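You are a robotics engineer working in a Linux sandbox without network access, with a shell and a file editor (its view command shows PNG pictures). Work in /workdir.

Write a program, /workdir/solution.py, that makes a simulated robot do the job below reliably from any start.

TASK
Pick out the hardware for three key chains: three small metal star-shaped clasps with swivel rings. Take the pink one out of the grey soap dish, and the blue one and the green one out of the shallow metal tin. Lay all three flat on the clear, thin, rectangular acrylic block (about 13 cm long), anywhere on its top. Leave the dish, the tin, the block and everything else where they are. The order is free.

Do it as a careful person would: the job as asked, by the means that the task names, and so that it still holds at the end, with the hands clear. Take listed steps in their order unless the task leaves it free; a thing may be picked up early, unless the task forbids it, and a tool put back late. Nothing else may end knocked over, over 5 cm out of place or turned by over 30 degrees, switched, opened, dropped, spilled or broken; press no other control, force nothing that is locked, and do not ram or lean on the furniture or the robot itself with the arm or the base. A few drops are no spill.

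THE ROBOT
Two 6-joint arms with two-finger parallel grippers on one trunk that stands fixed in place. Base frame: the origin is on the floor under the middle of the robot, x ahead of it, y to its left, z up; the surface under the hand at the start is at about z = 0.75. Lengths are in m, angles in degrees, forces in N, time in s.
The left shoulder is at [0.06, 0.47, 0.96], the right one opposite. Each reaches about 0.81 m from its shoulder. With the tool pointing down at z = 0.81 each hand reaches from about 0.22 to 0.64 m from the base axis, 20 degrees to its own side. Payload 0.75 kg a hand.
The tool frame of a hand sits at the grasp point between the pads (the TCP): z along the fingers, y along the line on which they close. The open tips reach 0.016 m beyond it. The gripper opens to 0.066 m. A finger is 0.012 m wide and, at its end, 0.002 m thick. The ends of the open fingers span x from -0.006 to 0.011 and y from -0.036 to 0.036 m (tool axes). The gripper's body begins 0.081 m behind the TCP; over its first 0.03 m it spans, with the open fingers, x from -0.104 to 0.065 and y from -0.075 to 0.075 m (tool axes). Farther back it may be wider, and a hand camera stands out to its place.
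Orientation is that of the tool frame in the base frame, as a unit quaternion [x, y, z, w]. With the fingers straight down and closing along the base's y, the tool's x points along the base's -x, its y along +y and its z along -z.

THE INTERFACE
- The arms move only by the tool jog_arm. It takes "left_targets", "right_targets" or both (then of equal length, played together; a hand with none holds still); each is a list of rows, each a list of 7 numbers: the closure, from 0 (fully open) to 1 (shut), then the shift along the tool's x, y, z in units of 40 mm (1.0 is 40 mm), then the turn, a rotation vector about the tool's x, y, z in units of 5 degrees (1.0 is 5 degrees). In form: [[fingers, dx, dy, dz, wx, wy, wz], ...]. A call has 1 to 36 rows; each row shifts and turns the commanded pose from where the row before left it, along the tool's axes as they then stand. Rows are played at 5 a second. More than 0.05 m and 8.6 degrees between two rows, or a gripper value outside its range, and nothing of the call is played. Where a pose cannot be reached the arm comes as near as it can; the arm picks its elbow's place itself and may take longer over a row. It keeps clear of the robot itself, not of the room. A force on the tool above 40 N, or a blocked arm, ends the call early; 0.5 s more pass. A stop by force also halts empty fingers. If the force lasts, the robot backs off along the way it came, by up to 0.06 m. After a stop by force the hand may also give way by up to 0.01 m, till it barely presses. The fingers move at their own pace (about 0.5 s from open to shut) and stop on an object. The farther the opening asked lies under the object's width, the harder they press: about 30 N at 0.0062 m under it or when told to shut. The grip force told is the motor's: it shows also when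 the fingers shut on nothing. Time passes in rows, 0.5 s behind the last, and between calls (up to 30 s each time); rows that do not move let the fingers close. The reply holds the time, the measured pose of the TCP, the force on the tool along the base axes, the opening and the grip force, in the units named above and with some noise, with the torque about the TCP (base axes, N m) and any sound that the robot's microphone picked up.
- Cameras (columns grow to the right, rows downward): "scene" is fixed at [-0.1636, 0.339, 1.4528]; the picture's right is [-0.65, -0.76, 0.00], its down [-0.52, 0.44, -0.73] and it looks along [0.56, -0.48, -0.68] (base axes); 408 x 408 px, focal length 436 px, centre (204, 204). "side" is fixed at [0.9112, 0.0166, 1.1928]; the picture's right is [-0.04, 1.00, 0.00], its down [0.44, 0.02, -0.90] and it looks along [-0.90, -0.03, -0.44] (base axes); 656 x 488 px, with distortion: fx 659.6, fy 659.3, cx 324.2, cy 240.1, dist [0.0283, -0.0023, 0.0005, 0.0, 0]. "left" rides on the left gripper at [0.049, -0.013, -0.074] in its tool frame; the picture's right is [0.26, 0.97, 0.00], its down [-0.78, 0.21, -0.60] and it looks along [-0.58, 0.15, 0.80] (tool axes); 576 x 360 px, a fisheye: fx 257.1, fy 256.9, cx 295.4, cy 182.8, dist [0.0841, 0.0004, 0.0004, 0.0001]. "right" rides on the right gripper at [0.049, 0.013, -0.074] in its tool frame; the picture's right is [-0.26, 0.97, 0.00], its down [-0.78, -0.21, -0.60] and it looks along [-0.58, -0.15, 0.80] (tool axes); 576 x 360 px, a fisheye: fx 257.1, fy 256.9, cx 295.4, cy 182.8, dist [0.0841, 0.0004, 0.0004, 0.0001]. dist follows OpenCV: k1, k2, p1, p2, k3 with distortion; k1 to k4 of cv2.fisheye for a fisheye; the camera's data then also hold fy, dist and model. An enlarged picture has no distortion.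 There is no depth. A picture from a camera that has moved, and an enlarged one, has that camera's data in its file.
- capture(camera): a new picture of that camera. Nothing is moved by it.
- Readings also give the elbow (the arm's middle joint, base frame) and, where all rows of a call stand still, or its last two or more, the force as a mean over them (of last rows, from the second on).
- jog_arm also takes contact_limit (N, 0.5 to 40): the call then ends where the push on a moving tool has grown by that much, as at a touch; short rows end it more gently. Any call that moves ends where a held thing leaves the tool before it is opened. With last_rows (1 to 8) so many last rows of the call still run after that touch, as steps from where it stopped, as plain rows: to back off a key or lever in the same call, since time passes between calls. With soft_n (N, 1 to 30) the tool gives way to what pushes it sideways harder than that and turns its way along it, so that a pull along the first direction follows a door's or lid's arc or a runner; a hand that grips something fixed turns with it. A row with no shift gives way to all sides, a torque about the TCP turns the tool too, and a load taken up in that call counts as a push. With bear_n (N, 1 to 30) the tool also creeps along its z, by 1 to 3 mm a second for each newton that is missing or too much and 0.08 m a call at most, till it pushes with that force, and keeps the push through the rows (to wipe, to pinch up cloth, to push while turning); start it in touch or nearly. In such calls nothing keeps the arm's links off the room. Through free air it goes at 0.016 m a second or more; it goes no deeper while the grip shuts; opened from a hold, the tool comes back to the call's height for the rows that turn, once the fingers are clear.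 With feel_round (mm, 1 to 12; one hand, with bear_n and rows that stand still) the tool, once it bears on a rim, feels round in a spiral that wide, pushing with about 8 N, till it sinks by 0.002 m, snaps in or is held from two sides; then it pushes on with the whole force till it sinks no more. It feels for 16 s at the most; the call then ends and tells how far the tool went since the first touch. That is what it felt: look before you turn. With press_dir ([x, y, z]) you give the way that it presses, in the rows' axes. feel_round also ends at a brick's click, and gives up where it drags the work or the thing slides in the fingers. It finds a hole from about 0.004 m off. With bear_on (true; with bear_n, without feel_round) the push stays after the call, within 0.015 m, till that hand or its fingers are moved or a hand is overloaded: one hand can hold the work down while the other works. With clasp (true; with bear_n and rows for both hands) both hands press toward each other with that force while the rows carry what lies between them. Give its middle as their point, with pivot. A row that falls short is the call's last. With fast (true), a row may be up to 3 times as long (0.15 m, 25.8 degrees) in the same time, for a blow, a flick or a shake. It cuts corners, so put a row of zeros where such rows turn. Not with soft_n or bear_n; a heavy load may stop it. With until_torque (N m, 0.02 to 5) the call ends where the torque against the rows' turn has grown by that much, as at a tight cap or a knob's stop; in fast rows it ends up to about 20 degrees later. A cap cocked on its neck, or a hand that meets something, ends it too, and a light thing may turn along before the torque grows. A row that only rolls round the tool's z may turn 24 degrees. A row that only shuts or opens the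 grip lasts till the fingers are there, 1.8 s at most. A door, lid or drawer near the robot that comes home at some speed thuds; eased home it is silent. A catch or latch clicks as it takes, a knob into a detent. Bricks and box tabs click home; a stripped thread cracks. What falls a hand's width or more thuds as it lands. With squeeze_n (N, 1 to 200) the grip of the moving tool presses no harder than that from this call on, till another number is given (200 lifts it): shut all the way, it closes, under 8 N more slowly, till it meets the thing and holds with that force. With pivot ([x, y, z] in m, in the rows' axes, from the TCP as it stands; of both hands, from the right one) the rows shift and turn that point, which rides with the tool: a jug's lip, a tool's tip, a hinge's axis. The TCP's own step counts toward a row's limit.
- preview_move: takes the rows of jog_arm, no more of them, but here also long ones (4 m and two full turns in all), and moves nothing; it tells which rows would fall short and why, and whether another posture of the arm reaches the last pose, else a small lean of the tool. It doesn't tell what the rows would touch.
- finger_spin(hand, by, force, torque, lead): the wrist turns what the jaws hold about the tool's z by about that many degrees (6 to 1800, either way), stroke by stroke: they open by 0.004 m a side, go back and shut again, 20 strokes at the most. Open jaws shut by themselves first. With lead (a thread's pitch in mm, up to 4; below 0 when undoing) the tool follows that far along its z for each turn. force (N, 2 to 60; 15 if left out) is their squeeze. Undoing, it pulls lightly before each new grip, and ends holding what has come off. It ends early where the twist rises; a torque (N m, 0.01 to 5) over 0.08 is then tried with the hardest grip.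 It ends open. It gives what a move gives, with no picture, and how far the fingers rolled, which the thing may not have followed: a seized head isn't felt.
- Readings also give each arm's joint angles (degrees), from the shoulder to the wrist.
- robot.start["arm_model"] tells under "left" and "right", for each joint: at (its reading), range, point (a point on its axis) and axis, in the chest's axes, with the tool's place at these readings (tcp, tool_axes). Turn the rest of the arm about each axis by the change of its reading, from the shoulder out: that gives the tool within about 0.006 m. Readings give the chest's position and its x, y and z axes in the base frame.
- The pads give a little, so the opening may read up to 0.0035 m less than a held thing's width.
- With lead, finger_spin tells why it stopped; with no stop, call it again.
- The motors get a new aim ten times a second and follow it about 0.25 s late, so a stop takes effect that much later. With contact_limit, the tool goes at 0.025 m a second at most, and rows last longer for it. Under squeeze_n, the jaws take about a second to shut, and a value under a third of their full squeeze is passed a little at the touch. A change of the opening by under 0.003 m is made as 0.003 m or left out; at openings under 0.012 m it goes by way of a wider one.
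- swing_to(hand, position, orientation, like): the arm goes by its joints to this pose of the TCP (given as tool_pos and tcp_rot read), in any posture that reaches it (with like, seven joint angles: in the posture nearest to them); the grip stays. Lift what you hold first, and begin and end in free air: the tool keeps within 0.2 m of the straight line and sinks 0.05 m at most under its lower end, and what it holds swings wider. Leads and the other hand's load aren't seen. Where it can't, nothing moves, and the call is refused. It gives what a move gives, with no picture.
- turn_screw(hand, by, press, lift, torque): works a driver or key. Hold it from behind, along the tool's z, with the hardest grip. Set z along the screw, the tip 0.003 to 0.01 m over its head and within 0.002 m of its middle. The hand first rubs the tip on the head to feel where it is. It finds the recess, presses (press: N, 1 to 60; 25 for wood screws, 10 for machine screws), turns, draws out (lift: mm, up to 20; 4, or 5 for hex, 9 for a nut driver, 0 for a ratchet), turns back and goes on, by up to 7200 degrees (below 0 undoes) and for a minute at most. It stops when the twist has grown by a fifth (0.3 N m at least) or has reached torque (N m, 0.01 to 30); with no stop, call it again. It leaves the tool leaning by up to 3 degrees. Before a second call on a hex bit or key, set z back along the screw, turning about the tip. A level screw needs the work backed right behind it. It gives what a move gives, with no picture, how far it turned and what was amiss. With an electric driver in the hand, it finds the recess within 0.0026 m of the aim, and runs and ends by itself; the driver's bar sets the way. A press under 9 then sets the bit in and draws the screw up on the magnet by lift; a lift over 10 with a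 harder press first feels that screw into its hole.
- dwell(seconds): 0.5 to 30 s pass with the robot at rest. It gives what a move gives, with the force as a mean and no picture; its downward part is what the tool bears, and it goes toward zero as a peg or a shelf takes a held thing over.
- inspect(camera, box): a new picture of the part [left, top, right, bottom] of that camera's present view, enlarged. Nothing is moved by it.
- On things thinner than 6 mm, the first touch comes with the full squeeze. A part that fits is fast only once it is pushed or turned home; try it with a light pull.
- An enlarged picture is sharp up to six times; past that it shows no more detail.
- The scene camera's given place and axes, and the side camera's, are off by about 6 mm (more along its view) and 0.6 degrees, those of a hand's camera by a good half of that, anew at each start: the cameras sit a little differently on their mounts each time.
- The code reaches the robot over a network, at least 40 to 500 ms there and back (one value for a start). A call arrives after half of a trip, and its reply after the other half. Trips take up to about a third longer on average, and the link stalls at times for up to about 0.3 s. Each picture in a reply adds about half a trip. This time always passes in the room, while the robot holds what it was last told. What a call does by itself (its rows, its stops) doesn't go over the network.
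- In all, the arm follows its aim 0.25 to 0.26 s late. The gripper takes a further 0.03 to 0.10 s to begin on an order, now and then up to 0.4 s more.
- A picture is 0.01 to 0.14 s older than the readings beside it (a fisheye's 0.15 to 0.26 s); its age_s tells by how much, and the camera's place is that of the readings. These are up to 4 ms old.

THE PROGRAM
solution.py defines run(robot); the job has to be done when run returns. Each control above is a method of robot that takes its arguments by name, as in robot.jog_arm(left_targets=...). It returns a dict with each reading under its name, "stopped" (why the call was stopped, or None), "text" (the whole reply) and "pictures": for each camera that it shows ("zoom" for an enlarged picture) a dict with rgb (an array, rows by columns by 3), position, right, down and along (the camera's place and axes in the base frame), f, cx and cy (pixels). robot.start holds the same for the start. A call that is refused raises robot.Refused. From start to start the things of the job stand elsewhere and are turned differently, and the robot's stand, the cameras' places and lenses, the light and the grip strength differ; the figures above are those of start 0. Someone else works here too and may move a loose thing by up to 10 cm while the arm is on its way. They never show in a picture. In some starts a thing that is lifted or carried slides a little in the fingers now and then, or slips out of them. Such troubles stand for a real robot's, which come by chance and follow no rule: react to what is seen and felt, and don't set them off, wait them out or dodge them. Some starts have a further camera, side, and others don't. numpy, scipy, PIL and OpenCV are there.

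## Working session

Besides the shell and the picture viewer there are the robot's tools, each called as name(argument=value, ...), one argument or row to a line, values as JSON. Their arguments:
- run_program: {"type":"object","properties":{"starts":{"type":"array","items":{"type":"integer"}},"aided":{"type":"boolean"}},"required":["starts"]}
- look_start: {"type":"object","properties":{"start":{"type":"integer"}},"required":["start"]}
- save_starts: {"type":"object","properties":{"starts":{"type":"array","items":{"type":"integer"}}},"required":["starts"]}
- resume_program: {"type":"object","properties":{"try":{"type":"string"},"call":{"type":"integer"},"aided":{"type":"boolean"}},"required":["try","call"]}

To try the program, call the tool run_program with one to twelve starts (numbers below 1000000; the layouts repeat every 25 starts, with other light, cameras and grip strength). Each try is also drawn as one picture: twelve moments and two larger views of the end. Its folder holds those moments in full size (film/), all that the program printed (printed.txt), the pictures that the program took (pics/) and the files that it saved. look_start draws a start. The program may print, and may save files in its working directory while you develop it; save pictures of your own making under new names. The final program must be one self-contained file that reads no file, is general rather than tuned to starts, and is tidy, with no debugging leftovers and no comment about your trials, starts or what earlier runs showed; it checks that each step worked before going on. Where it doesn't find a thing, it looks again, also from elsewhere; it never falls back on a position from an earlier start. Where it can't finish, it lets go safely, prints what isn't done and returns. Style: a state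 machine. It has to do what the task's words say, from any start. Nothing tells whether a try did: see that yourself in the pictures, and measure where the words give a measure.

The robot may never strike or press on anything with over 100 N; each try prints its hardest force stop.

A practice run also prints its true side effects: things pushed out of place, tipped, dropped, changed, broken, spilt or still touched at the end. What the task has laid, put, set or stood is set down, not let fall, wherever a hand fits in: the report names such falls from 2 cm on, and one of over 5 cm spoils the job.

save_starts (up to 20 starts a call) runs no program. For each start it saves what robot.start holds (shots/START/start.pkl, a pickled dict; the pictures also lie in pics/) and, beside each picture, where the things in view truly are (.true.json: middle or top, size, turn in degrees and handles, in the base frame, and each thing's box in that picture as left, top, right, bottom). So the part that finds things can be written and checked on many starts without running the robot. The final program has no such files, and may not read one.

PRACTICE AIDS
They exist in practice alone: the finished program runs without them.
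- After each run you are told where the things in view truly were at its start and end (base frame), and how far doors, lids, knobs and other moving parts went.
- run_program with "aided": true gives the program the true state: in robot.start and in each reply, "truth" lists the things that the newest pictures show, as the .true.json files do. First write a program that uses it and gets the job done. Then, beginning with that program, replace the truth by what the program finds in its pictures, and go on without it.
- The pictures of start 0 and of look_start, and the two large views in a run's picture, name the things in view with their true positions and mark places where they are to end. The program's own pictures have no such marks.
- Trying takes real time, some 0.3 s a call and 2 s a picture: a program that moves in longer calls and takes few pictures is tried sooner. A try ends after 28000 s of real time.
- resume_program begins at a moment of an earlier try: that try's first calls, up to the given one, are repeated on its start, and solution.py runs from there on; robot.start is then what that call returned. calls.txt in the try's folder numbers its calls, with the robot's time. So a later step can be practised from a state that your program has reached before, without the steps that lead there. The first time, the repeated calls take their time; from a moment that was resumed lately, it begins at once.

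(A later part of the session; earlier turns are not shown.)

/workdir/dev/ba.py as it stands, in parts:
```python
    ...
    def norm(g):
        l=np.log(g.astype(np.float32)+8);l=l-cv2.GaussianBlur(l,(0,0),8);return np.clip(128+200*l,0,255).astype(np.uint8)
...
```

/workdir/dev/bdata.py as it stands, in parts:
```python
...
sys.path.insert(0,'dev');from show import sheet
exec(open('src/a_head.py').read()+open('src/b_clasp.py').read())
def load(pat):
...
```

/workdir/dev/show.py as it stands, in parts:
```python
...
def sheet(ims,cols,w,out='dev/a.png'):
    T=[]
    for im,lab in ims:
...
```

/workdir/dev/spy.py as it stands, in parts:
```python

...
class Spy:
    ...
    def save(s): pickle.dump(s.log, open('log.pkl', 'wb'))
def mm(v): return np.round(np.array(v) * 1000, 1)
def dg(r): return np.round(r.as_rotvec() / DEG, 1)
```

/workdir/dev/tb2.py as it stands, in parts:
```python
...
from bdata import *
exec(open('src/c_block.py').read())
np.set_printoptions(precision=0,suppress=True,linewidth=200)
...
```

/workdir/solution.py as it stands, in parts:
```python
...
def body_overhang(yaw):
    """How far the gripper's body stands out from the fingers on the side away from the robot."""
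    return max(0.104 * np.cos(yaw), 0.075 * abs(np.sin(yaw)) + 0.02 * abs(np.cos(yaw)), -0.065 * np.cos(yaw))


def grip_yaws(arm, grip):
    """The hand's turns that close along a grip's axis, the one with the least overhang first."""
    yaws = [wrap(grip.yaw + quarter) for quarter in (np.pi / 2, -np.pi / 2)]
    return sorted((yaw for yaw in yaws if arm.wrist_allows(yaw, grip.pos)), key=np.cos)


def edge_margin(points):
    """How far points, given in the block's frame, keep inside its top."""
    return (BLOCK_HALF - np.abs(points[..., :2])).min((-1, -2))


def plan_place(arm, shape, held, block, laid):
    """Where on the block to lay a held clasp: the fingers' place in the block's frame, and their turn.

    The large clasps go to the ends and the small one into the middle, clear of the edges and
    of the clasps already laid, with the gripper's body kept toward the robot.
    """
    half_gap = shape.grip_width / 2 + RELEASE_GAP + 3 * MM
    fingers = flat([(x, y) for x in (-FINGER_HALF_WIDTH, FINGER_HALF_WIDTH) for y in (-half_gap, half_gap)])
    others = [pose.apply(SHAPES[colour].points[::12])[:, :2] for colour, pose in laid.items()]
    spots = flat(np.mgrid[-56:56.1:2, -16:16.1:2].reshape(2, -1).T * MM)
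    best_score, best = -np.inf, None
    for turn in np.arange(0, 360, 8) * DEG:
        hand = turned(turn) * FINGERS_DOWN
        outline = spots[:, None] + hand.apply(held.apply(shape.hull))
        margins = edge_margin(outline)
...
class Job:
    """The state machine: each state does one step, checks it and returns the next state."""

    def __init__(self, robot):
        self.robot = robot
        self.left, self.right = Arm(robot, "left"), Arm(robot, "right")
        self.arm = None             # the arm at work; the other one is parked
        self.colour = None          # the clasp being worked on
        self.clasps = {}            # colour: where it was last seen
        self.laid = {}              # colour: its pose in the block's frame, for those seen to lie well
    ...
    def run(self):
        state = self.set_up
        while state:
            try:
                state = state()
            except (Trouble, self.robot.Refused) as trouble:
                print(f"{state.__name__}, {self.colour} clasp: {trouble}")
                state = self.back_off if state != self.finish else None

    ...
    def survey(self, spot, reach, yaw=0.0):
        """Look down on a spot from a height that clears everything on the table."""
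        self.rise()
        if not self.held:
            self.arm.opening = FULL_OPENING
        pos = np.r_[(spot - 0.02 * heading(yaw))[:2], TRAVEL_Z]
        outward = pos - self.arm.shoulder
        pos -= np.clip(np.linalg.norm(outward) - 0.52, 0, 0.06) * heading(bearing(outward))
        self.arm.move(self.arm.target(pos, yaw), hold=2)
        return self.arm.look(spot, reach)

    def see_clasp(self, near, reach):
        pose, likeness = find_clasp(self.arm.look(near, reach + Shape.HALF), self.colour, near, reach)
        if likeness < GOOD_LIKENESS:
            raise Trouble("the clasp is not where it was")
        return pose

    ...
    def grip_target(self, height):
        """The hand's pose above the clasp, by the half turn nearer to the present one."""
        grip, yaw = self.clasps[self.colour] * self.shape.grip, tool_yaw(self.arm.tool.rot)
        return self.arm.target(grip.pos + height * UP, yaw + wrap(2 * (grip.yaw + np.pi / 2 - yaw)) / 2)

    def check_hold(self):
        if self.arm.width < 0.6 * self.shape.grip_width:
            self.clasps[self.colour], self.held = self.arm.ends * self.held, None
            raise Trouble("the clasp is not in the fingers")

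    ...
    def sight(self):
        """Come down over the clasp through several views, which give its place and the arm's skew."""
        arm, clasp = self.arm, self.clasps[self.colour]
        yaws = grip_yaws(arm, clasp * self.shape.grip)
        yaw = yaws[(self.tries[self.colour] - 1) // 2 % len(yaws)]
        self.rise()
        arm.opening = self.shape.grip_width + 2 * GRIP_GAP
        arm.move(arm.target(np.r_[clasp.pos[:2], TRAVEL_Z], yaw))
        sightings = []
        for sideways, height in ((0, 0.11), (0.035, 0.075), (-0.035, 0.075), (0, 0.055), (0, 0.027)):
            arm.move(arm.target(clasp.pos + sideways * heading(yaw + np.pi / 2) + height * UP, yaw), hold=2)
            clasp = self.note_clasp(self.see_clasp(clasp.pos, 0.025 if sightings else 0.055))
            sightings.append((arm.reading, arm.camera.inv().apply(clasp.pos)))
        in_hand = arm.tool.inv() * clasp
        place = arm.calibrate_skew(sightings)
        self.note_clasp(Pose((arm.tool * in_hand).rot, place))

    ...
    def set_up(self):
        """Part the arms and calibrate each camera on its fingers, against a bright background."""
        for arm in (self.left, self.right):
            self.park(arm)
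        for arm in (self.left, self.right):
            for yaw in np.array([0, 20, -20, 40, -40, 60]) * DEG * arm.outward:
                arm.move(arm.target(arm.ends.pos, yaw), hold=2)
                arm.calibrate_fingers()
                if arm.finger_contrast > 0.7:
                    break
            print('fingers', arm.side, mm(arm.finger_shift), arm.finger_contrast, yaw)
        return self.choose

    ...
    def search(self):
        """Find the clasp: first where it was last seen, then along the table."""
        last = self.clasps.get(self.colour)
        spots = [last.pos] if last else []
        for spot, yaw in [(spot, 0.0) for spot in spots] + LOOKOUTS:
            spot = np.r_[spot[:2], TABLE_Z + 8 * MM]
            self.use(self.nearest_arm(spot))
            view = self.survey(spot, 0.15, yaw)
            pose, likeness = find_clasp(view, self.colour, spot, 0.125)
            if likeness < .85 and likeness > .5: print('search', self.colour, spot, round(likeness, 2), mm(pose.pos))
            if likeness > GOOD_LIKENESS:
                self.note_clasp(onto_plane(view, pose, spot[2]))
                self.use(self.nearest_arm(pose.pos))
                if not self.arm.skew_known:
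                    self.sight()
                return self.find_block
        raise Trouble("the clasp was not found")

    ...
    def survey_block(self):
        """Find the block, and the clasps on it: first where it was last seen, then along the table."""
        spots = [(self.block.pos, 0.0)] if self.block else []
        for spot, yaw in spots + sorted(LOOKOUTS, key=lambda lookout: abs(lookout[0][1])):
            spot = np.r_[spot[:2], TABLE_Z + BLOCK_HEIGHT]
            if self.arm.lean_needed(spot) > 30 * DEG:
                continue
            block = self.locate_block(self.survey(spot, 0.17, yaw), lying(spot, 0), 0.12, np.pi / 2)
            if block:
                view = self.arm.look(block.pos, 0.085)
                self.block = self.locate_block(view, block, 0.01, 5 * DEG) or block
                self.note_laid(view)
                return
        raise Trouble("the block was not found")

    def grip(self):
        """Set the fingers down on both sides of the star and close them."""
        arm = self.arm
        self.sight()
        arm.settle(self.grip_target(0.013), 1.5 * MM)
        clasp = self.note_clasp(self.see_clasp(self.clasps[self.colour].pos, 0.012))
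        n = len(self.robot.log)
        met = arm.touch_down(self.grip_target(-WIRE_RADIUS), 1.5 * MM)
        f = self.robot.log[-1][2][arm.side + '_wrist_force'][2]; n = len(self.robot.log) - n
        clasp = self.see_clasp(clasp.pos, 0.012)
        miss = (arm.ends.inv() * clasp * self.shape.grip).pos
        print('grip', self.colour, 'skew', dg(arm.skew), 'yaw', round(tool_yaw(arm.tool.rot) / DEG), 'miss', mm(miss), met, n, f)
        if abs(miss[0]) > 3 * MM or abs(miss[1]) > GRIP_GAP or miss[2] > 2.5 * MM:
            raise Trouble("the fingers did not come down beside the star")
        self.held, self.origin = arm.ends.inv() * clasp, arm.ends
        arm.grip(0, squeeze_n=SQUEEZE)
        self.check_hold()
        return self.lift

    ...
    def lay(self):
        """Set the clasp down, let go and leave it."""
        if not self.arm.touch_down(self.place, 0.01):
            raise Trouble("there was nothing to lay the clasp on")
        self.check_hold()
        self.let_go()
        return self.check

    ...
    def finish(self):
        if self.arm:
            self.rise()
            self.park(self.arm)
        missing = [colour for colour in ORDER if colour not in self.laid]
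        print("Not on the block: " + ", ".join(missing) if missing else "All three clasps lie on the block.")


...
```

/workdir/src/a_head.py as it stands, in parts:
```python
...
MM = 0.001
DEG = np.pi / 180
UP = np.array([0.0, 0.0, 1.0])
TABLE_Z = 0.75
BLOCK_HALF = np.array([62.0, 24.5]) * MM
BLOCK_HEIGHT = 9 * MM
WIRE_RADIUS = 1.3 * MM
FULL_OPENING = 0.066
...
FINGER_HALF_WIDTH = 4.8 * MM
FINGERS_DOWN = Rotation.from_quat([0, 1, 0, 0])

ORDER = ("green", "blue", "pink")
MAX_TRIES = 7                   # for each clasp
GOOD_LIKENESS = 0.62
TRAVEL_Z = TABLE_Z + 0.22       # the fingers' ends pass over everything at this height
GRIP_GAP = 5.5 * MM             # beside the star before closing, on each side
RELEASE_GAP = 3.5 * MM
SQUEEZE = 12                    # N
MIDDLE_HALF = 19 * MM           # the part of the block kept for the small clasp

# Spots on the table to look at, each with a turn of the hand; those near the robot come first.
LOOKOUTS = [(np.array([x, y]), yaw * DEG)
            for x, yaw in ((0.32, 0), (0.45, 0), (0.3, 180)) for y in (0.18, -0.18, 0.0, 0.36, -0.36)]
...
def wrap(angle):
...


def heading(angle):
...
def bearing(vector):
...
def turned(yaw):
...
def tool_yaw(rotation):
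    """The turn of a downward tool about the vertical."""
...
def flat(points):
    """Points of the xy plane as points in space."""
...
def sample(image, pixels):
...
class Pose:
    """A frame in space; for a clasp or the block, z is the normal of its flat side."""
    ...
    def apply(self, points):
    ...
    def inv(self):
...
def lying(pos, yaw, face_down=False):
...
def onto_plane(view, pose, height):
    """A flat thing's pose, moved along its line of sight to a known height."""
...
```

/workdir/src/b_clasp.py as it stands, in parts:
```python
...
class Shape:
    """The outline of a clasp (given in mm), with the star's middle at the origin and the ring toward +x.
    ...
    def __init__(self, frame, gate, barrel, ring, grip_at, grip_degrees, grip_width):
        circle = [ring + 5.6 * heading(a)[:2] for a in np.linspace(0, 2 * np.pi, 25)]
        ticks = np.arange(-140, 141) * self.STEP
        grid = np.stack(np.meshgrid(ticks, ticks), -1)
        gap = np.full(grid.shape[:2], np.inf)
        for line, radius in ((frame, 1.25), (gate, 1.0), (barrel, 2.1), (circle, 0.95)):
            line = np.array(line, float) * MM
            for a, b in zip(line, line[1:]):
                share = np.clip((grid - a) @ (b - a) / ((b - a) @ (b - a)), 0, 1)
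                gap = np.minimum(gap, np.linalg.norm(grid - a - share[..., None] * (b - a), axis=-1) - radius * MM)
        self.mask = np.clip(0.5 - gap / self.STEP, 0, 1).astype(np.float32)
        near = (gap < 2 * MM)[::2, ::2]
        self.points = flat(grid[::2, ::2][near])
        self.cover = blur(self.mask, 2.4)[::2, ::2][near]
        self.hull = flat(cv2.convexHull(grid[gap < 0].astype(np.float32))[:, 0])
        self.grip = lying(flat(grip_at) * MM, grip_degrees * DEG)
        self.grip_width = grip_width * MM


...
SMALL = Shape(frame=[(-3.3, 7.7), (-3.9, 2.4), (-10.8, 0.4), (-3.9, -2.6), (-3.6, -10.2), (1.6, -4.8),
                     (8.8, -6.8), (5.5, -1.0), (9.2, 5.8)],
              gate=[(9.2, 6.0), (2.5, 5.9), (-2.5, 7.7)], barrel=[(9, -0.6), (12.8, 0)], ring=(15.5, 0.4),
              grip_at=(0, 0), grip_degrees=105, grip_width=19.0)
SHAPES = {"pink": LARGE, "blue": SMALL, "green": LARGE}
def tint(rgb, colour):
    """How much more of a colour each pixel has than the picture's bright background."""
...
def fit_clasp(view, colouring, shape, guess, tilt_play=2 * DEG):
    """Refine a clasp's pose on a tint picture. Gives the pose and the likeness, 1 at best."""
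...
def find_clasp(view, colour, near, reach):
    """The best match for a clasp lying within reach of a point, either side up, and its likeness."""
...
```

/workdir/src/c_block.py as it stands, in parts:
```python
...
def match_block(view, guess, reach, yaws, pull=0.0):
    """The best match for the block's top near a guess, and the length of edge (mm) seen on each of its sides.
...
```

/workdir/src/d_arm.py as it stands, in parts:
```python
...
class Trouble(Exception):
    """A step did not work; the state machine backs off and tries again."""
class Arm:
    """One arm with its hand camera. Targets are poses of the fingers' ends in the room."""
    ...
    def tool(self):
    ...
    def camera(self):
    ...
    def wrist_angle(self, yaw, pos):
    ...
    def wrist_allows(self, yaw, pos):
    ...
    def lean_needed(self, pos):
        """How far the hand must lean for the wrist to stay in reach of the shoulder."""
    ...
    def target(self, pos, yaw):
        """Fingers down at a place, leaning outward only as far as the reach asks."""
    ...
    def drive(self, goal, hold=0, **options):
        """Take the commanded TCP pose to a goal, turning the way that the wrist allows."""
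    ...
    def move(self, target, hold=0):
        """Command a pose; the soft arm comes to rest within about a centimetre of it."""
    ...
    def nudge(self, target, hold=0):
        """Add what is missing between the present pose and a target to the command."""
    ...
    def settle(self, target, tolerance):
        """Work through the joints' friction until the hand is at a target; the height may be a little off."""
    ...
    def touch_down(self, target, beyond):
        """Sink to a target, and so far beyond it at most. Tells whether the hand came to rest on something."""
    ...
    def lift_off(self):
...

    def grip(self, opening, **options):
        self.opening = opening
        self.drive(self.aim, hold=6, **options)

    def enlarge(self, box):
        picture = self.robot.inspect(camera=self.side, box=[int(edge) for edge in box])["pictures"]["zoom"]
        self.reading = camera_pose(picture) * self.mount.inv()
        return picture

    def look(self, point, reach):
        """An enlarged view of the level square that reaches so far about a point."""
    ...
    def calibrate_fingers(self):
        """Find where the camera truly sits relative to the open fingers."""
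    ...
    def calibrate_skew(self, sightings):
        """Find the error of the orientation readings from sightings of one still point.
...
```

```bash
cd /workdir && python3 - <<'EOF'
import re
p='src/a_head.py';s=open(p).read()
s=s.replace('ORDER = ("green", "blue", "pink")','ORDER = ("blue", "green", "pink")')
s=s.replace('''MIDDLE_HALF = 19 * MM           # the part of the block kept for the small clasp
''','''CARRY_HEIGHT = 29 * MM          # just over the rims, so that a clasp that slips does not fall far
''')
open(p,'w').write(s)

p='src/b_clasp.py';s=open(p).read()
s=s.replace('''        self.hull = flat(''','''        self.wire = self.points[self.cover > 0.7]
        self.hull = flat(''')
open(p,'w').write(s)

p='src/c_block.py';s=open(p).read()
s+='''

def shows_whole_block(sides):
    """Whether both flanks and an end were seen; the other end may jut over the table's edge."""
    return sides[:2].max() > 18 and sides[2:].min() > 25 and sides.sum() > 140
'''
open(p,'w').write(s)

p='src/d_arm.py';s=open(p).read()
old=s[s.index("    def grip(self, opening, **options):"):s.index("    def enlarge(self, box):")]
s=s.replace(old,'''    def grip(self, opening):
        """Move the fingers and wait until they rest. A stop only means that the clasp has settled in them."""
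        self.opening = opening
        for _ in range(5):
            before = self.width
            try:
                self.drive(self.aim, hold=4, squeeze_n=SQUEEZE)
            except Trouble:
                continue
            if abs(self.width - before) < 0.3 * MM:
                break

''')
open(p,'w').write(s)
EOF
cat > src/e_job.py <<'EOF'


# ---------------------------------------------------------------- planning

def body_overhang(yaw):
    """How far the gripper's body stands out from the fingers on the side away from the robot."""
    return max(0.104 * np.cos(yaw), 0.075 * abs(np.sin(yaw)) + 0.02 * abs(np.cos(yaw)), -0.065 * np.cos(yaw))


def grip_yaws(arm, grip):
    """The hand's turns that close along a grip's axis, the one with the least overhang first."""
    yaws = [wrap(grip.yaw + quarter) for quarter in (np.pi / 2, -np.pi / 2)]
    return sorted((yaw for yaw in yaws if arm.wrist_allows(yaw, grip.pos)), key=np.cos)


def edge_margin(points):
    """How far points, given in the block's frame, keep inside its top."""
    return (BLOCK_HALF - np.abs(points[..., :2])).min((-1, -2))


def clearance(points, laid):
    """How far points, given in the block's frame, keep off the laid clasps; below zero within one."""
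    middle, step = 250, 0.5 * MM
    taken = np.zeros((2 * middle + 1,) * 2, np.uint8)
    for colour, pose in laid.items():
        cv2.fillConvexPoly(taken, np.round(pose.apply(SHAPES[colour].hull)[:, :2] / step + middle).astype(np.int32), 1)
    distance = cv2.distanceTransform(1 - taken, cv2.DIST_L2, 5) - cv2.distanceTransform(taken, cv2.DIST_L2, 5)
    return sample(distance, points[..., :2] / step + middle).min(-1) * step


def plan_place(arm, shape, held, block, laid):
    """Where on the block to lay a held clasp: the fingers' place in the block's frame, and their turn.

    The small clasp goes across the middle, which leaves a side for each large one. The fingers stay
    off the end toward the robot, which may jut over the table's edge and would tip, and the gripper's
    body is kept from the far side, where tall things stand.
    """
    half_gap = shape.grip_width / 2 + RELEASE_GAP + 3 * MM
    fingers = flat([(x, y) for x in (-FINGER_HALF_WIDTH, 0, FINGER_HALF_WIDTH) for y in (-half_gap, half_gap)])
    spots = flat(np.mgrid[-56:56.1:1.5, -15:15.1:1.5].reshape(2, -1).T * MM)
    places = block.apply(spots)
    ahead = places[:, 0] - block.pos[0]
    wrist = arm.wrist_angle(tool_yaw(arm.tool.rot), arm.tool.pos)
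    best_score, best = -np.inf, None
    for turn in np.arange(0, 360, 6) * DEG:
        hand, yaw = turned(turn) * FINGERS_DOWN, block.yaw + turn
        wires = spots[:, None] + hand.apply(held.apply(shape.wire[::8]))
        tips = spots[:, None] + hand.apply(fingers)
        margins = [edge_margin(wires), clearance(wires, laid), clearance(tips, laid) + 2 * MM, ahead + 34 * MM]
        if shape is SMALL:
            margins.append(17 * MM - np.abs(wires[..., 0] - 6 * MM * np.cos(block.yaw)).max(1))
        margin = np.min(margins, axis=0)
        scores = (margin - 0.85 * np.maximum(margin - 6 * MM, 0)
                  - 0.25 * np.maximum(ahead + body_overhang(yaw) - 0.09, 0)
                  - 0.02 * np.linalg.norm(places - arm.shoulder, axis=1))
        index = scores.argmax()
        score = scores[index] - 0.0003 * abs(arm.wrist_angle(yaw, places[index]) - wrist)
        if score > best_score and arm.wrist_allows(yaw, places[index]):
            best_score, best = score, (spots[index], turn)
    return best


def lies_well(colour, pose, laid):
    """Whether a clasp, given in the block's frame, is well inside its top and on none of the others."""
    shape = SHAPES[colour]
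    wire = pose.apply(shape.wire)
    crossed = any(sample(SHAPES[name].mask, (other.inv().apply(wire) + Shape.HALF) / Shape.STEP).sum() > 6
                  for name, other in laid.items())
    return edge_margin(pose.pos[None]) > 7 * MM and edge_margin(wire) > -4 * MM and not crossed


# ---------------------------------------------------------------- the job

class Job:
    """The state machine: each state does one step, checks it and returns the next state."""

    def __init__(self, robot):
        self.robot = robot
        self.left, self.right = Arm(robot, "left"), Arm(robot, "right")
        self.arm = self.left        # the arm at work; the other one is parked
        self.colour = ORDER[0]      # the clasp being worked on
        self.tries = dict.fromkeys(ORDER, 0)
        self.clasps = {}            # colour: where it was last seen
        self.laid = {}              # colour: its pose in the block's frame, for those seen to lie well
        self.block = None           # pose of the middle of the block's top
        self.block_rechecked = False
        self.held = None            # pose of the held clasp relative to the fingers' ends
        self.origin = None          # pose of the fingers' ends where they took it
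        self.place = None           # and where they are to lay it

    def run(self):
        last_resorts = {self.back_off: self.put_back, self.put_back: self.finish, self.finish: self.report}
        state = self.set_up
        while state:
            try:
                state = state()
            except (Trouble, self.robot.Refused) as trouble:
                print(f"{state.__name__}, {self.colour} clasp: {trouble}")
                state = last_resorts.get(state, self.back_off)

    @property
    def shape(self):
        return SHAPES[self.colour]

    # ---- moves

    def rise(self):
        ends = self.arm.ends
        if ends.pos[2] < TRAVEL_Z - 0.03:
            self.arm.move(self.arm.target(np.r_[ends.pos[:2], TRAVEL_Z], tool_yaw(ends.rot)))

    def park(self, arm):
        arm.opening = FULL_OPENING
        arm.move(arm.target(np.array([0.3, 0.38 * arm.outward, TRAVEL_Z]), 0), hold=2)

    def use_arm_for(self, pos):
        arm = min((self.left, self.right), key=lambda arm: np.linalg.norm(pos - arm.shoulder))
        if arm is not self.arm:
            self.rise()
            self.park(self.arm)
            self.arm = arm

    def convey(self, spot, yaw):
        """Bring the held clasp over a spot, keeping it low."""
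        arm, begin = self.arm, self.arm.ends.pos
        goal = np.r_[spot[:2], max(self.origin.pos[2], TABLE_Z + 3 * MM) + CARRY_HEIGHT]
        if begin[2] > goal[2] + 0.03:
            arm.move(arm.target(np.r_[goal[:2], begin[2]], yaw))
            arm.move(arm.target(goal, yaw))
            return
        if begin[2] < goal[2] - 4 * MM:
            arm.settle(Pose(arm.ends.rot, np.r_[begin[:2], goal[2]]), 8 * MM)
        wrists = arm.wrist_angle(tool_yaw(arm.tool.rot), begin), arm.wrist_angle(yaw, goal)
        for share in np.linspace(0, 1, int(np.linalg.norm(goal - begin) / 0.05) + 2)[1:]:
            pos = np.r_[(begin + share * (goal - begin))[:2], goal[2]]
            arm.nudge(arm.target(pos, bearing(pos - arm.shoulder) + np.interp(share, [0, 1], wrists)))
            self.check_hold()

    def let_go(self):
        arm = self.arm
        self.clasps[self.colour], self.held = arm.ends * self.held, None
        arm.grip(arm.width + 2 * RELEASE_GAP)
        ends = arm.ends
        arm.lift_off()
        arm.nudge(Pose(ends.rot, ends.pos + 0.03 * UP))

    def holds(self):
        """Whether the clasp is still in the fingers; if it has left them, it is noted as lying below."""
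        if self.held and self.arm.width < 0.5 * self.shape.grip_width:
            self.clasps[self.colour], self.held = self.arm.ends * self.held, None
        return self.held is not None

    def check_hold(self):
        if not self.holds():
            raise Trouble("the clasp is not in the fingers")

    # ---- looks

    def survey(self, spot, reach, yaw):
        """Look down on a spot from a height that clears everything on the table."""
        self.rise()
        if not self.held:
            self.arm.opening = FULL_OPENING
        pos = np.r_[(spot - 0.02 * heading(yaw))[:2], TRAVEL_Z]
        outward = pos - self.arm.shoulder
        pos -= np.clip(np.linalg.norm(outward) - 0.52, 0, 0.06) * heading(bearing(outward))
        self.arm.move(self.arm.target(pos, yaw), hold=2)
        return self.arm.look(spot, reach)

    def see_clasp(self, reach):
        """Renew the clasp's pose from a close look."""
        near = self.clasps[self.colour].pos
        pose, likeness = find_clasp(self.arm.look(near, reach + Shape.HALF), self.colour, near, reach)
        if likeness < GOOD_LIKENESS:
            raise Trouble("the clasp is not where it was")
        self.clasps[self.colour] = lying(pose.pos, pose.yaw, pose.face_down)
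        return self.clasps[self.colour]

    def see_held(self, view):
        """Renew the clasp's pose in the fingers, where it may have turned or slid."""
        colouring, expected = tint(view.rgb, self.colour), self.arm.ends * self.held
        fits = [fit_clasp(view, colouring, self.shape, Pose(turned(turn * DEG) * expected.rot, expected.pos + shift), 15 * DEG)
                for turn in (0, -20, 20) for shift in np.outer([0, -3, 3], self.arm.tool.rot.apply([MM, 0, 0]))]
        pose, likeness = max(fits, key=lambda fit: fit[1])
        debug('  held', self.arm.width, round(likeness, 2), round(fits[0][1], 2), mm((self.arm.ends.inv() * pose * self.shape.grip).pos), np.round((self.arm.ends.inv() * pose).rot.apply(UP)[:2] / DEG), round(wrap(2*(self.arm.ends.inv() * pose * self.shape.grip).yaw+np.pi)/2/DEG))
        if likeness > GOOD_LIKENESS:
            self.held = self.arm.ends.inv() * pose

    def see_block(self, spot, yaw):
        """Look for the block about a spot, and then from right over it. Tells whether it was found."""
        for _ in range(3):
            view = self.survey(spot, 0.17, yaw)
            block, sides = match_block(view, lying(spot, 0), 0.12, np.arange(-90, 90, 3) * DEG)
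            debug('  wide', mm(block.pos), round(block.yaw / DEG), np.round(sides))
            if not shows_whole_block(sides):
                return False
            offset, spot = np.linalg.norm(block.pos - spot), block.pos
            if offset < 0.04:
                break
        view = self.arm.look(spot, 0.085)
        block, sides = match_block(view, block, 0.01, np.arange(-4, 5) * DEG)
        if shows_whole_block(sides):
            self.block = block
            self.see_laid(view)
        return self.block is block

    def see_laid(self, view):
        """Find which clasps lie well on the block; the one handled last would be on top of the others."""
        self.laid, height = {}, self.block.pos[2] + WIRE_RADIUS
        for colour in sorted(ORDER, key=lambda colour: colour == self.colour):
            if self.held and colour == self.colour:
                continue
            pose, likeness = find_clasp(view, colour, np.r_[self.block.pos[:2], height], 0.075)
            if likeness > GOOD_LIKENESS:
                self.clasps[colour] = onto_plane(view, pose, height)
                pose = self.block.inv() * self.clasps[colour]
                debug('  laid', colour, round(likeness, 2), mm(pose.pos[:2]), 'edge', mm(edge_margin(pose.apply(SHAPES[colour].wire))), 'clear', mm(min(clearance(pose.apply(SHAPES[colour].wire), self.laid), .1)))
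                if lies_well(colour, pose, self.laid):
                    self.laid[colour] = pose

    def survey_block(self):
        """Find the block, and the clasps on it: first where it was last seen, then along the table."""
        lookouts = sorted(LOOKOUTS, key=lambda lookout: abs(lookout[0][1]))
        for spot, yaw in ([(self.block.pos, 0.0)] if self.block else []) + lookouts:
            spot = np.r_[spot[:2], TABLE_Z + BLOCK_HEIGHT]
            if self.arm.lean_needed(spot) < 30 * DEG and self.see_block(spot, yaw):
                return
        raise Trouble("the block was not found")

    def sight(self):
        """Come down over the clasp through several views, which give its place and the arm's skew."""
        arm, clasp = self.arm, self.clasps[self.colour]
        yaws = grip_yaws(arm, clasp * self.shape.grip)
        yaw = yaws[(self.tries[self.colour] - 1) // 2 % len(yaws)]
        self.rise()
        arm.opening = self.shape.grip_width + 2 * GRIP_GAP
        arm.move(arm.target(np.r_[clasp.pos[:2], TRAVEL_Z], yaw))
        sightings = []
        for sideways, height in ((0, 0.11), (0.035, 0.075), (-0.035, 0.075), (0, 0.055), (0, 0.027)):
            arm.move(arm.target(clasp.pos + sideways * heading(yaw + np.pi / 2) + height * UP, yaw), hold=2)
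            clasp = self.see_clasp(0.025 if sightings else 0.055)
            sightings.append((arm.reading, arm.camera.inv().apply(clasp.pos)))
        from_tool = arm.tool.inv() * clasp
        place = arm.calibrate_skew(sightings)
        self.clasps[self.colour] = lying(place, (arm.tool * from_tool).yaw, clasp.face_down)

    def grip_target(self, height):
        """The hand's pose above the clasp, by the half turn nearer to the present one."""
        grip, yaw = self.clasps[self.colour] * self.shape.grip, tool_yaw(self.arm.tool.rot)
        return self.arm.target(grip.pos + height * UP, yaw + wrap(2 * (grip.yaw + np.pi / 2 - yaw)) / 2)

    # ---- states

    def set_up(self):
        """Part the arms and calibrate each camera on its fingers, against a bright background."""
        for arm in (self.left, self.right):
            self.park(arm)
        for arm in (self.left, self.right):
            for yaw in np.array([0, 20, -20, 40, -40, 60]) * DEG * arm.outward:
                arm.move(arm.target(arm.ends.pos, yaw), hold=2)
                arm.calibrate_fingers()
                if arm.finger_contrast > 0.6:
                    break
            debug('fingers', arm.side, mm(arm.finger_shift), round(float(arm.finger_contrast), 2), round(yaw / DEG))
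        return self.choose

    def choose(self):
        waiting = [colour for colour in ORDER if colour not in self.laid and self.tries[colour] < MAX_TRIES]
        if not waiting:
            return self.finish
        self.colour = waiting[0]
        self.tries[self.colour] += 1
        return self.search

    def search(self):
        """Find the clasp: first where it was last seen, then along the table."""
        last = self.clasps.get(self.colour)
        for spot, yaw in ([(last.pos, 0.0)] if last else []) + LOOKOUTS:
            spot = np.r_[spot[:2], TABLE_Z + 8 * MM]
            self.use_arm_for(spot)
            view = self.survey(spot, 0.15, yaw)
            pose, likeness = find_clasp(view, self.colour, spot, 0.125)
            if likeness < .85 and likeness > .5: debug('  search', self.colour, spot, round(likeness, 2), mm(pose.pos))
            if likeness > GOOD_LIKENESS:
                self.clasps[self.colour] = onto_plane(view, pose, spot[2])
                self.use_arm_for(pose.pos)
                if not self.arm.skew_known:
                    self.sight()
                return self.find_block
        raise Trouble("the clasp was not found")

    def find_block(self):
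        self.survey_block()
        self.block_rechecked = self.holds()
        if self.held:
            return self.carry
        return self.choose if self.colour in self.laid else self.grip

    def grip(self):
        """Set the fingers down on both sides of the star and close them."""
        arm = self.arm
        self.sight()
        arm.settle(self.grip_target(0.013), 1.5 * MM)
        self.see_clasp(0.012)
        met = arm.touch_down(self.grip_target(-WIRE_RADIUS), 1.5 * MM)
        clasp = arm.ends.inv() * self.see_clasp(0.012)
        miss = (clasp * self.shape.grip).pos
        debug('grip', self.colour, 'skew', dg(arm.skew), 'yaw', round(tool_yaw(arm.tool.rot) / DEG), 'miss', mm(miss), met)
        if abs(miss[0]) > 3 * MM or abs(miss[1]) > GRIP_GAP or miss[2] > 2.5 * MM:
            raise Trouble("the fingers did not come down beside the star")
        self.held, self.origin = clasp, arm.ends
        arm.grip(0)
        self.check_hold()
        return self.lift

    def lift(self):
        arm = self.arm
        arm.lift_off()
        self.check_hold()
        self.see_held(arm.look(arm.ends.pos, 0.045))
        return self.carry

    def carry(self):
        """Carry the clasp to a free place over the block, and correct that place by a look from there."""
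        arm = self.arm
        spot, turn = plan_place(arm, self.shape, self.held, self.block, self.laid)
        self.place = arm.target(self.block.apply(spot), self.block.yaw + turn)
        self.convey(self.place.pos, self.block.yaw + turn)
        for _ in range(3):
            arm.settle(Pose(self.place.rot, self.place.pos + 0.02 * UP), 3 * MM)
            self.check_hold()
            view = arm.look((self.block.pos + arm.ends.pos) / 2, 0.075)
            block, sides = match_block(view, self.block, 0.02, np.arange(-8, 9) * DEG, pull=0.15)
            if sides.sum() < 90:
                debug('  hover lost', np.round(sides))
                break
            before, self.block = self.held, block
            self.see_held(view)
            spot = spot + (turned(turn) * FINGERS_DOWN).apply(before.pos - self.held.pos) * [1, 1, 0]
            shift = np.linalg.norm(block.apply(spot) - self.place.pos)
            self.place = arm.target(block.apply(spot), block.yaw + turn)
            debug('  place', mm(spot[:2]), 'yaw', round(wrap(block.yaw + turn) / DEG), 'lean', round(arm.lean_needed(self.place.pos) / DEG), 'shift', mm(shift), np.round(sides))
            if shift < 5 * MM:
                return self.lay
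        return self.lay if self.block_rechecked else self.find_block

    def lay(self):
        """Set the clasp down, let go and leave it."""
        if not self.arm.touch_down(self.place, 0.012):
            raise Trouble("there was nothing to lay the clasp on")
        self.check_hold()
        self.let_go()
        return self.check

    def check(self):
        self.survey_block()
        return self.choose

    def back_off(self):
        """After trouble, get clear of the table and go on with what is left to do."""
        if self.arm.ends.pos[2] < TABLE_Z + 0.02:
            self.arm.lift_off()
        if not self.holds():
            return self.choose
        self.tries[self.colour] += 1
        return self.carry if self.tries[self.colour] < MAX_TRIES else self.put_back

    def put_back(self):
        """Set a clasp that cannot be laid on the block down where it was taken."""
        if self.holds():
            self.convey(self.origin.pos, tool_yaw(self.origin.rot))
            self.arm.touch_down(self.origin, 0.012)
            self.let_go()
        return self.choose

    def finish(self):
        if self.holds():
            self.arm.touch_down(Pose(self.arm.ends.rot, np.r_[self.arm.ends.pos[:2], TABLE_Z]), 0.012)
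            self.let_go()
        self.rise()
        self.park(self.arm)
        return self.report

    def report(self):
        missing = [colour for colour in ORDER if colour not in self.laid]
        print("Not on the block: " + ", ".join(missing) if missing else "All three clasps lie on the block.")


def run(robot):
    Job(robot).run()
EOF
cat > dev/harness.py <<'EOF'
DEBUG=[]
def debug(*a): DEBUG.append(f'[{len(SPY.log)-1}] '+' '.join(str(x) for x in a))
_print=print
def print(*a): debug(*a);_print(*a)
def run(robot):
    global SPY
    SPY=robot=Spy(robot)
    try: Job(robot).run()
    finally: robot.save();open('debug.txt','w').write('\n'.join(DEBUG)+'\n')
EOF
cat > dev/build.sh <<'EOF'
#!/bin/bash
cd /workdir
if [ "$1" = final ]; then
  cat src/a_head.py src/b_clasp.py src/c_block.py src/d_arm.py src/e_job.py | grep -v 'debug(' | sed 's/met = arm.touch_down/arm.touch_down/' > solution.py
else
  cat src/a_head.py src/b_clasp.py src/c_block.py src/d_arm.py src/e_job.py dev/spy.py dev/harness.py > solution.py
fi
python3 -m py_compile solution.py && rm -rf __pycache__ && wc solution.py
EOF
chmod +x dev/build.sh; dev/build.sh
cat > dev/tp.py <<'EOF'
import sys,time,pickle
sys.path.insert(0,'dev');from show import sheet
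exec(open('solution.py').read())
class R: start=pickle.load(open('shots/0/start.pkl','rb'))
arms={s:Arm(R,s) for s in('left','right')}
ims=[]
for by in (0,15,35,55,75,90,115,145):
  for y in (0.02,-.08):
    block=lying([.3,y,.759],by*DEG);laid={};im=np.full((400,400,3),255,np.uint8)
    P=lambda p:np.round(np.c_[200-(p[:,1]-y)*2500,200-(p[:,0]-.3)*2500]).astype(np.int32)
    cv2.polylines(im,[P(block.apply(flat(np.array([[1,1],[1,-1],[-1,-1],[-1,1]])*BLOCK_HALF)))],True,(0,0,0));lab=''
    for c,side,src,yaw,col in(('blue','left',[.371,.146,.78],-106,(0,0,255)),('green','left',[.37,.196,.78],-115,(0,160,0)),('pink','right',[.338,-.219,.78],-119,(255,0,160))):
        a=arms[side];a.skew_known=True;sh=SHAPES[c];a.reading=a.target(np.array(src),yaw*DEG)*a.ENDS.inv()
        held=Pose(FINGERS_DOWN.inv()*turned(-np.pi/2),np.zeros(3))*sh.grip.inv()
        t=time.time();spot,turn=plan_place(a,sh,held,block,laid);hand=Pose(turned(turn)*FINGERS_DOWN,spot);pose=hand*held
        w=pose.apply(sh.wire);lab+=f'{c[0]} e{edge_margin(w)*1e3:.0f} c{min(clearance(w,laid),.099)*1e3:.0f} {wrap(block.yaw+turn)/DEG:.0f} '
        laid[c]=pose
        for q in P(block.apply(w)): cv2.circle(im,tuple(q),1,col,-1)
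        g=sh.grip_width/2+RELEASE_GAP+.001
        for s in(-1,1): cv2.polylines(im,[P((block*hand).apply([[-.005,s*g,0],[.005,s*g,0]]))],False,col,4)
    cv2.putText(im,lab,(2,390),0,.5,(0,0,0));ims.append((im,''))
print(time.time()-t)
sheet(ims,4,380)
EOF
python3 dev/tp.py
```

```text
  969  5267 45472 solution.pyTraceback (most recent call last):
  File "/workdir/dev/tp.py", line 22, in <module>
    print(time.time()-t)
    ~~~~~^^^^^^^^^^^^^^^
  File "<string>", line 964, in print
  File "<string>", line 962, in debug
NameError: name 'SPY' is not defined. Did you mean: 'Spy'?
```

View /workdir/dev/a.png

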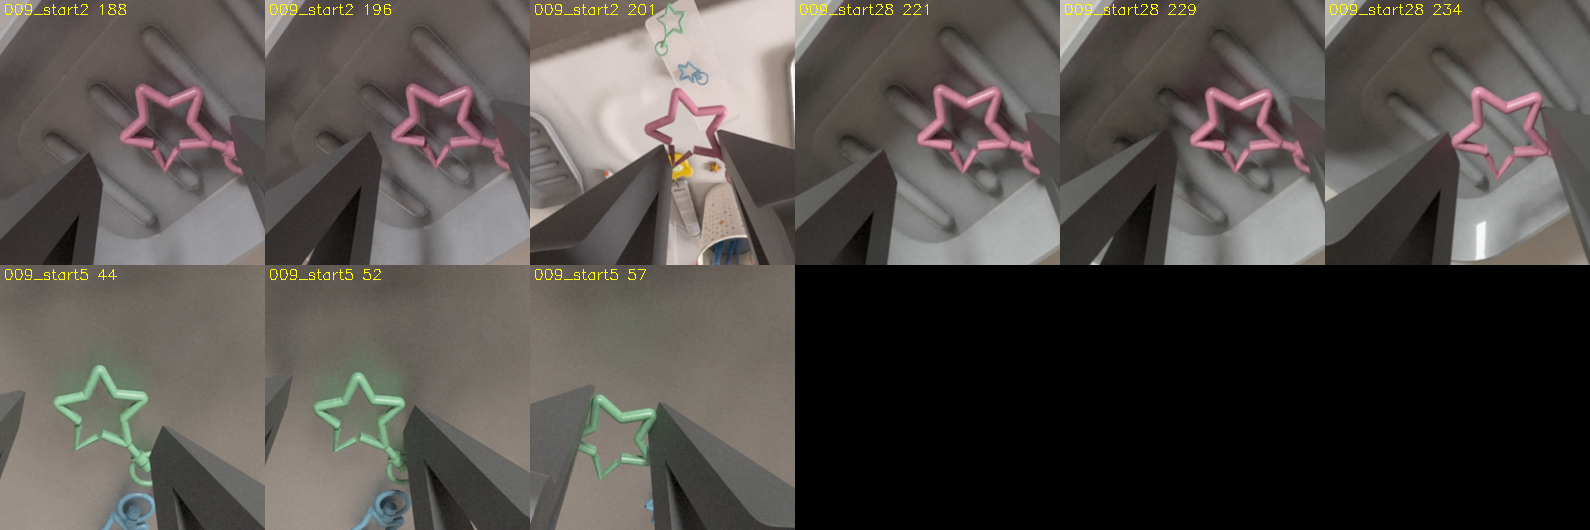

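```bash
cd /workdir && sed -i 's/^print(time.time()-t)/_print(time.time()-t)/' dev/tp.py && python3 dev/tp.py
```

```text
0.710996150970459
```

View /workdir/dev/a.png

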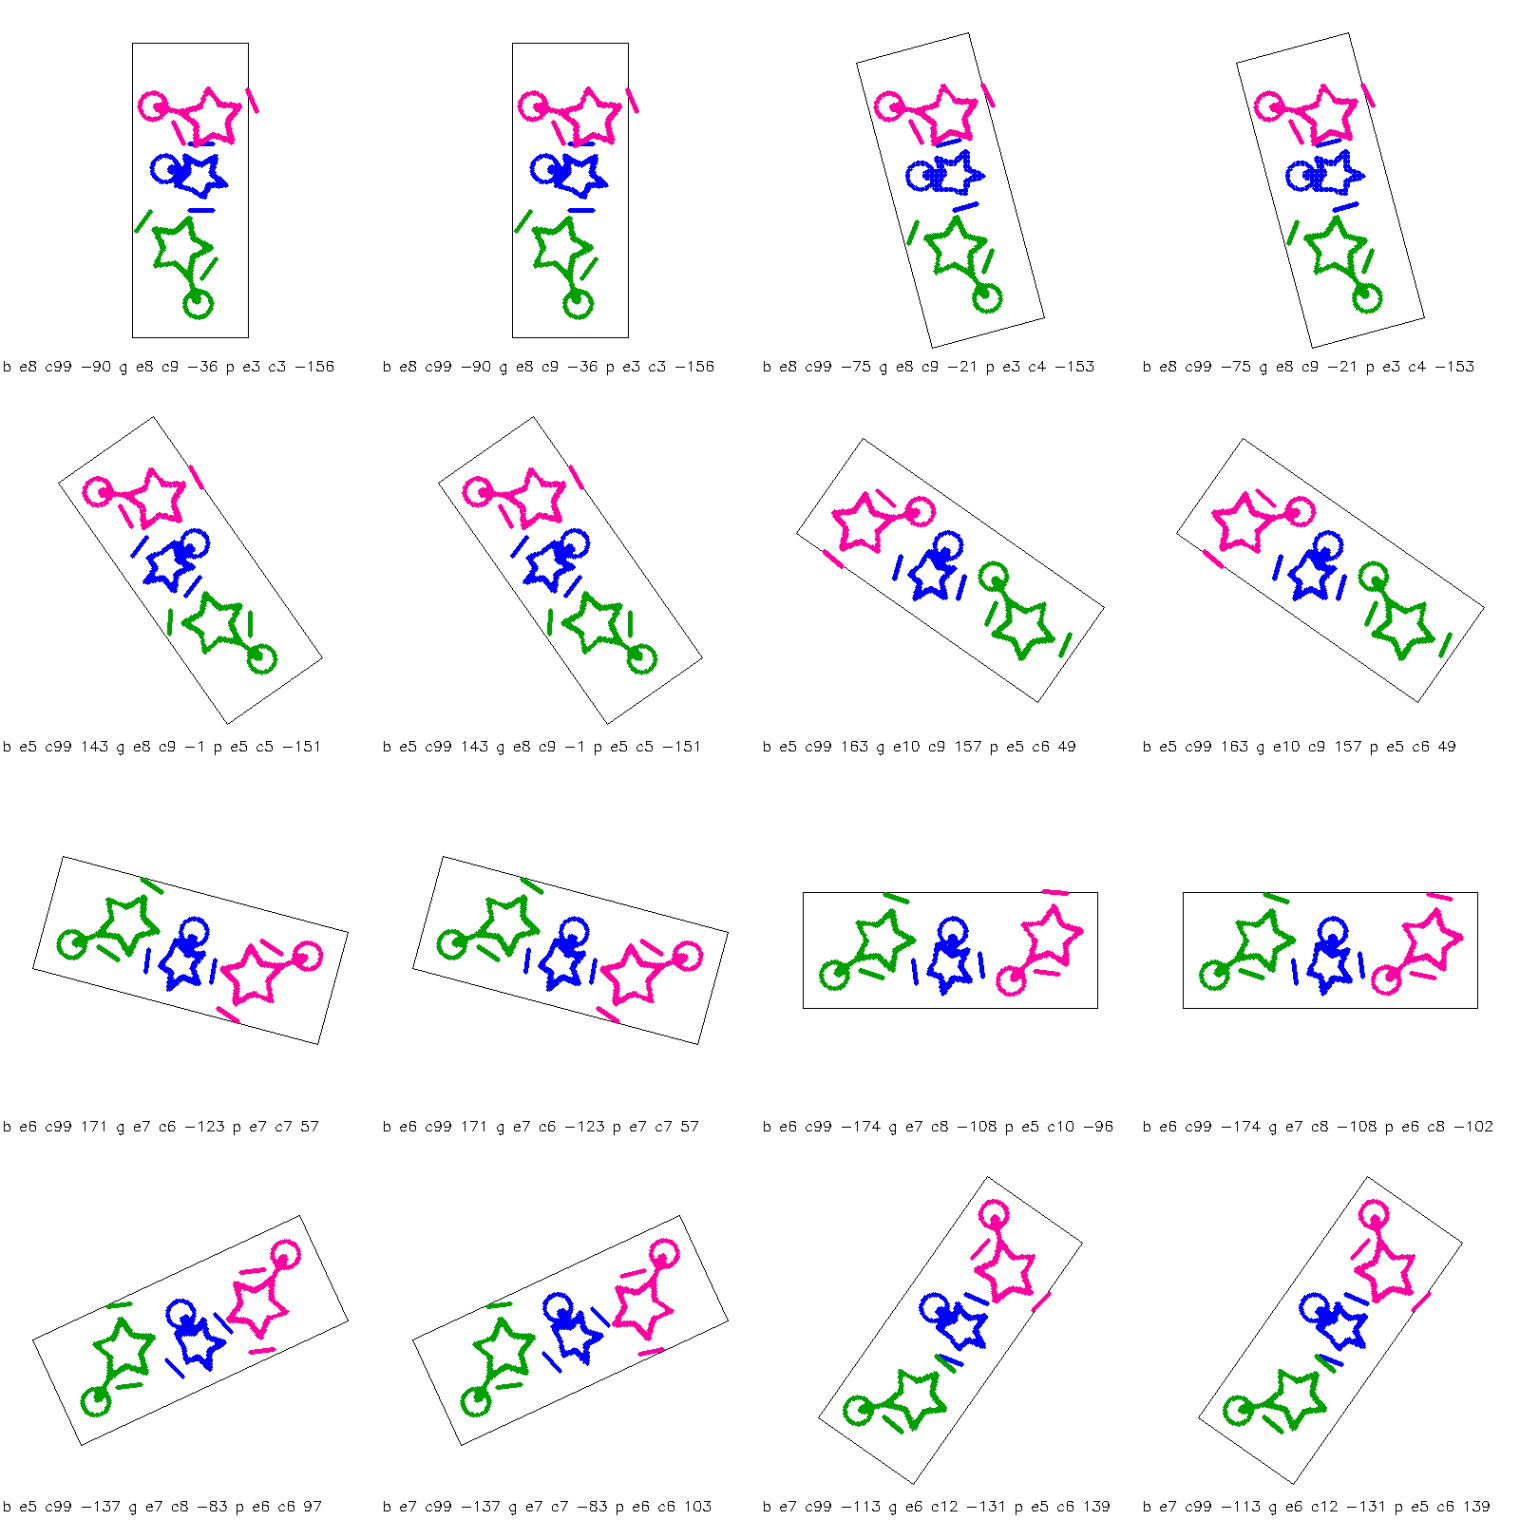

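```bash
cd /workdir && python3 - <<'EOF'
p='src/e_job.py';s=open(p).read()
s=s.replace("margins = [edge_margin(wires), clearance(wires, laid), clearance(tips, laid) + 2 * MM, ahead + 34 * MM]","margins = [edge_margin(wires) + 3 * MM, clearance(wires, laid), clearance(tips, laid) + 2 * MM, ahead + 37 * MM]")
s=s.replace("17 * MM - np.abs(wires[..., 0] - 6 * MM * np.cos(block.yaw))","19 * MM - np.abs(wires[..., 0] - 3 * MM * np.cos(block.yaw))")
s=s.replace("np.maximum(margin - 6 * MM, 0)","np.maximum(margin - 8 * MM, 0)")
open(p,'w').write(s)
EOF
dev/build.sh; python3 dev/tp.py
```

```text
  969  5271 45481 solution.py
0.7226512432098389
```

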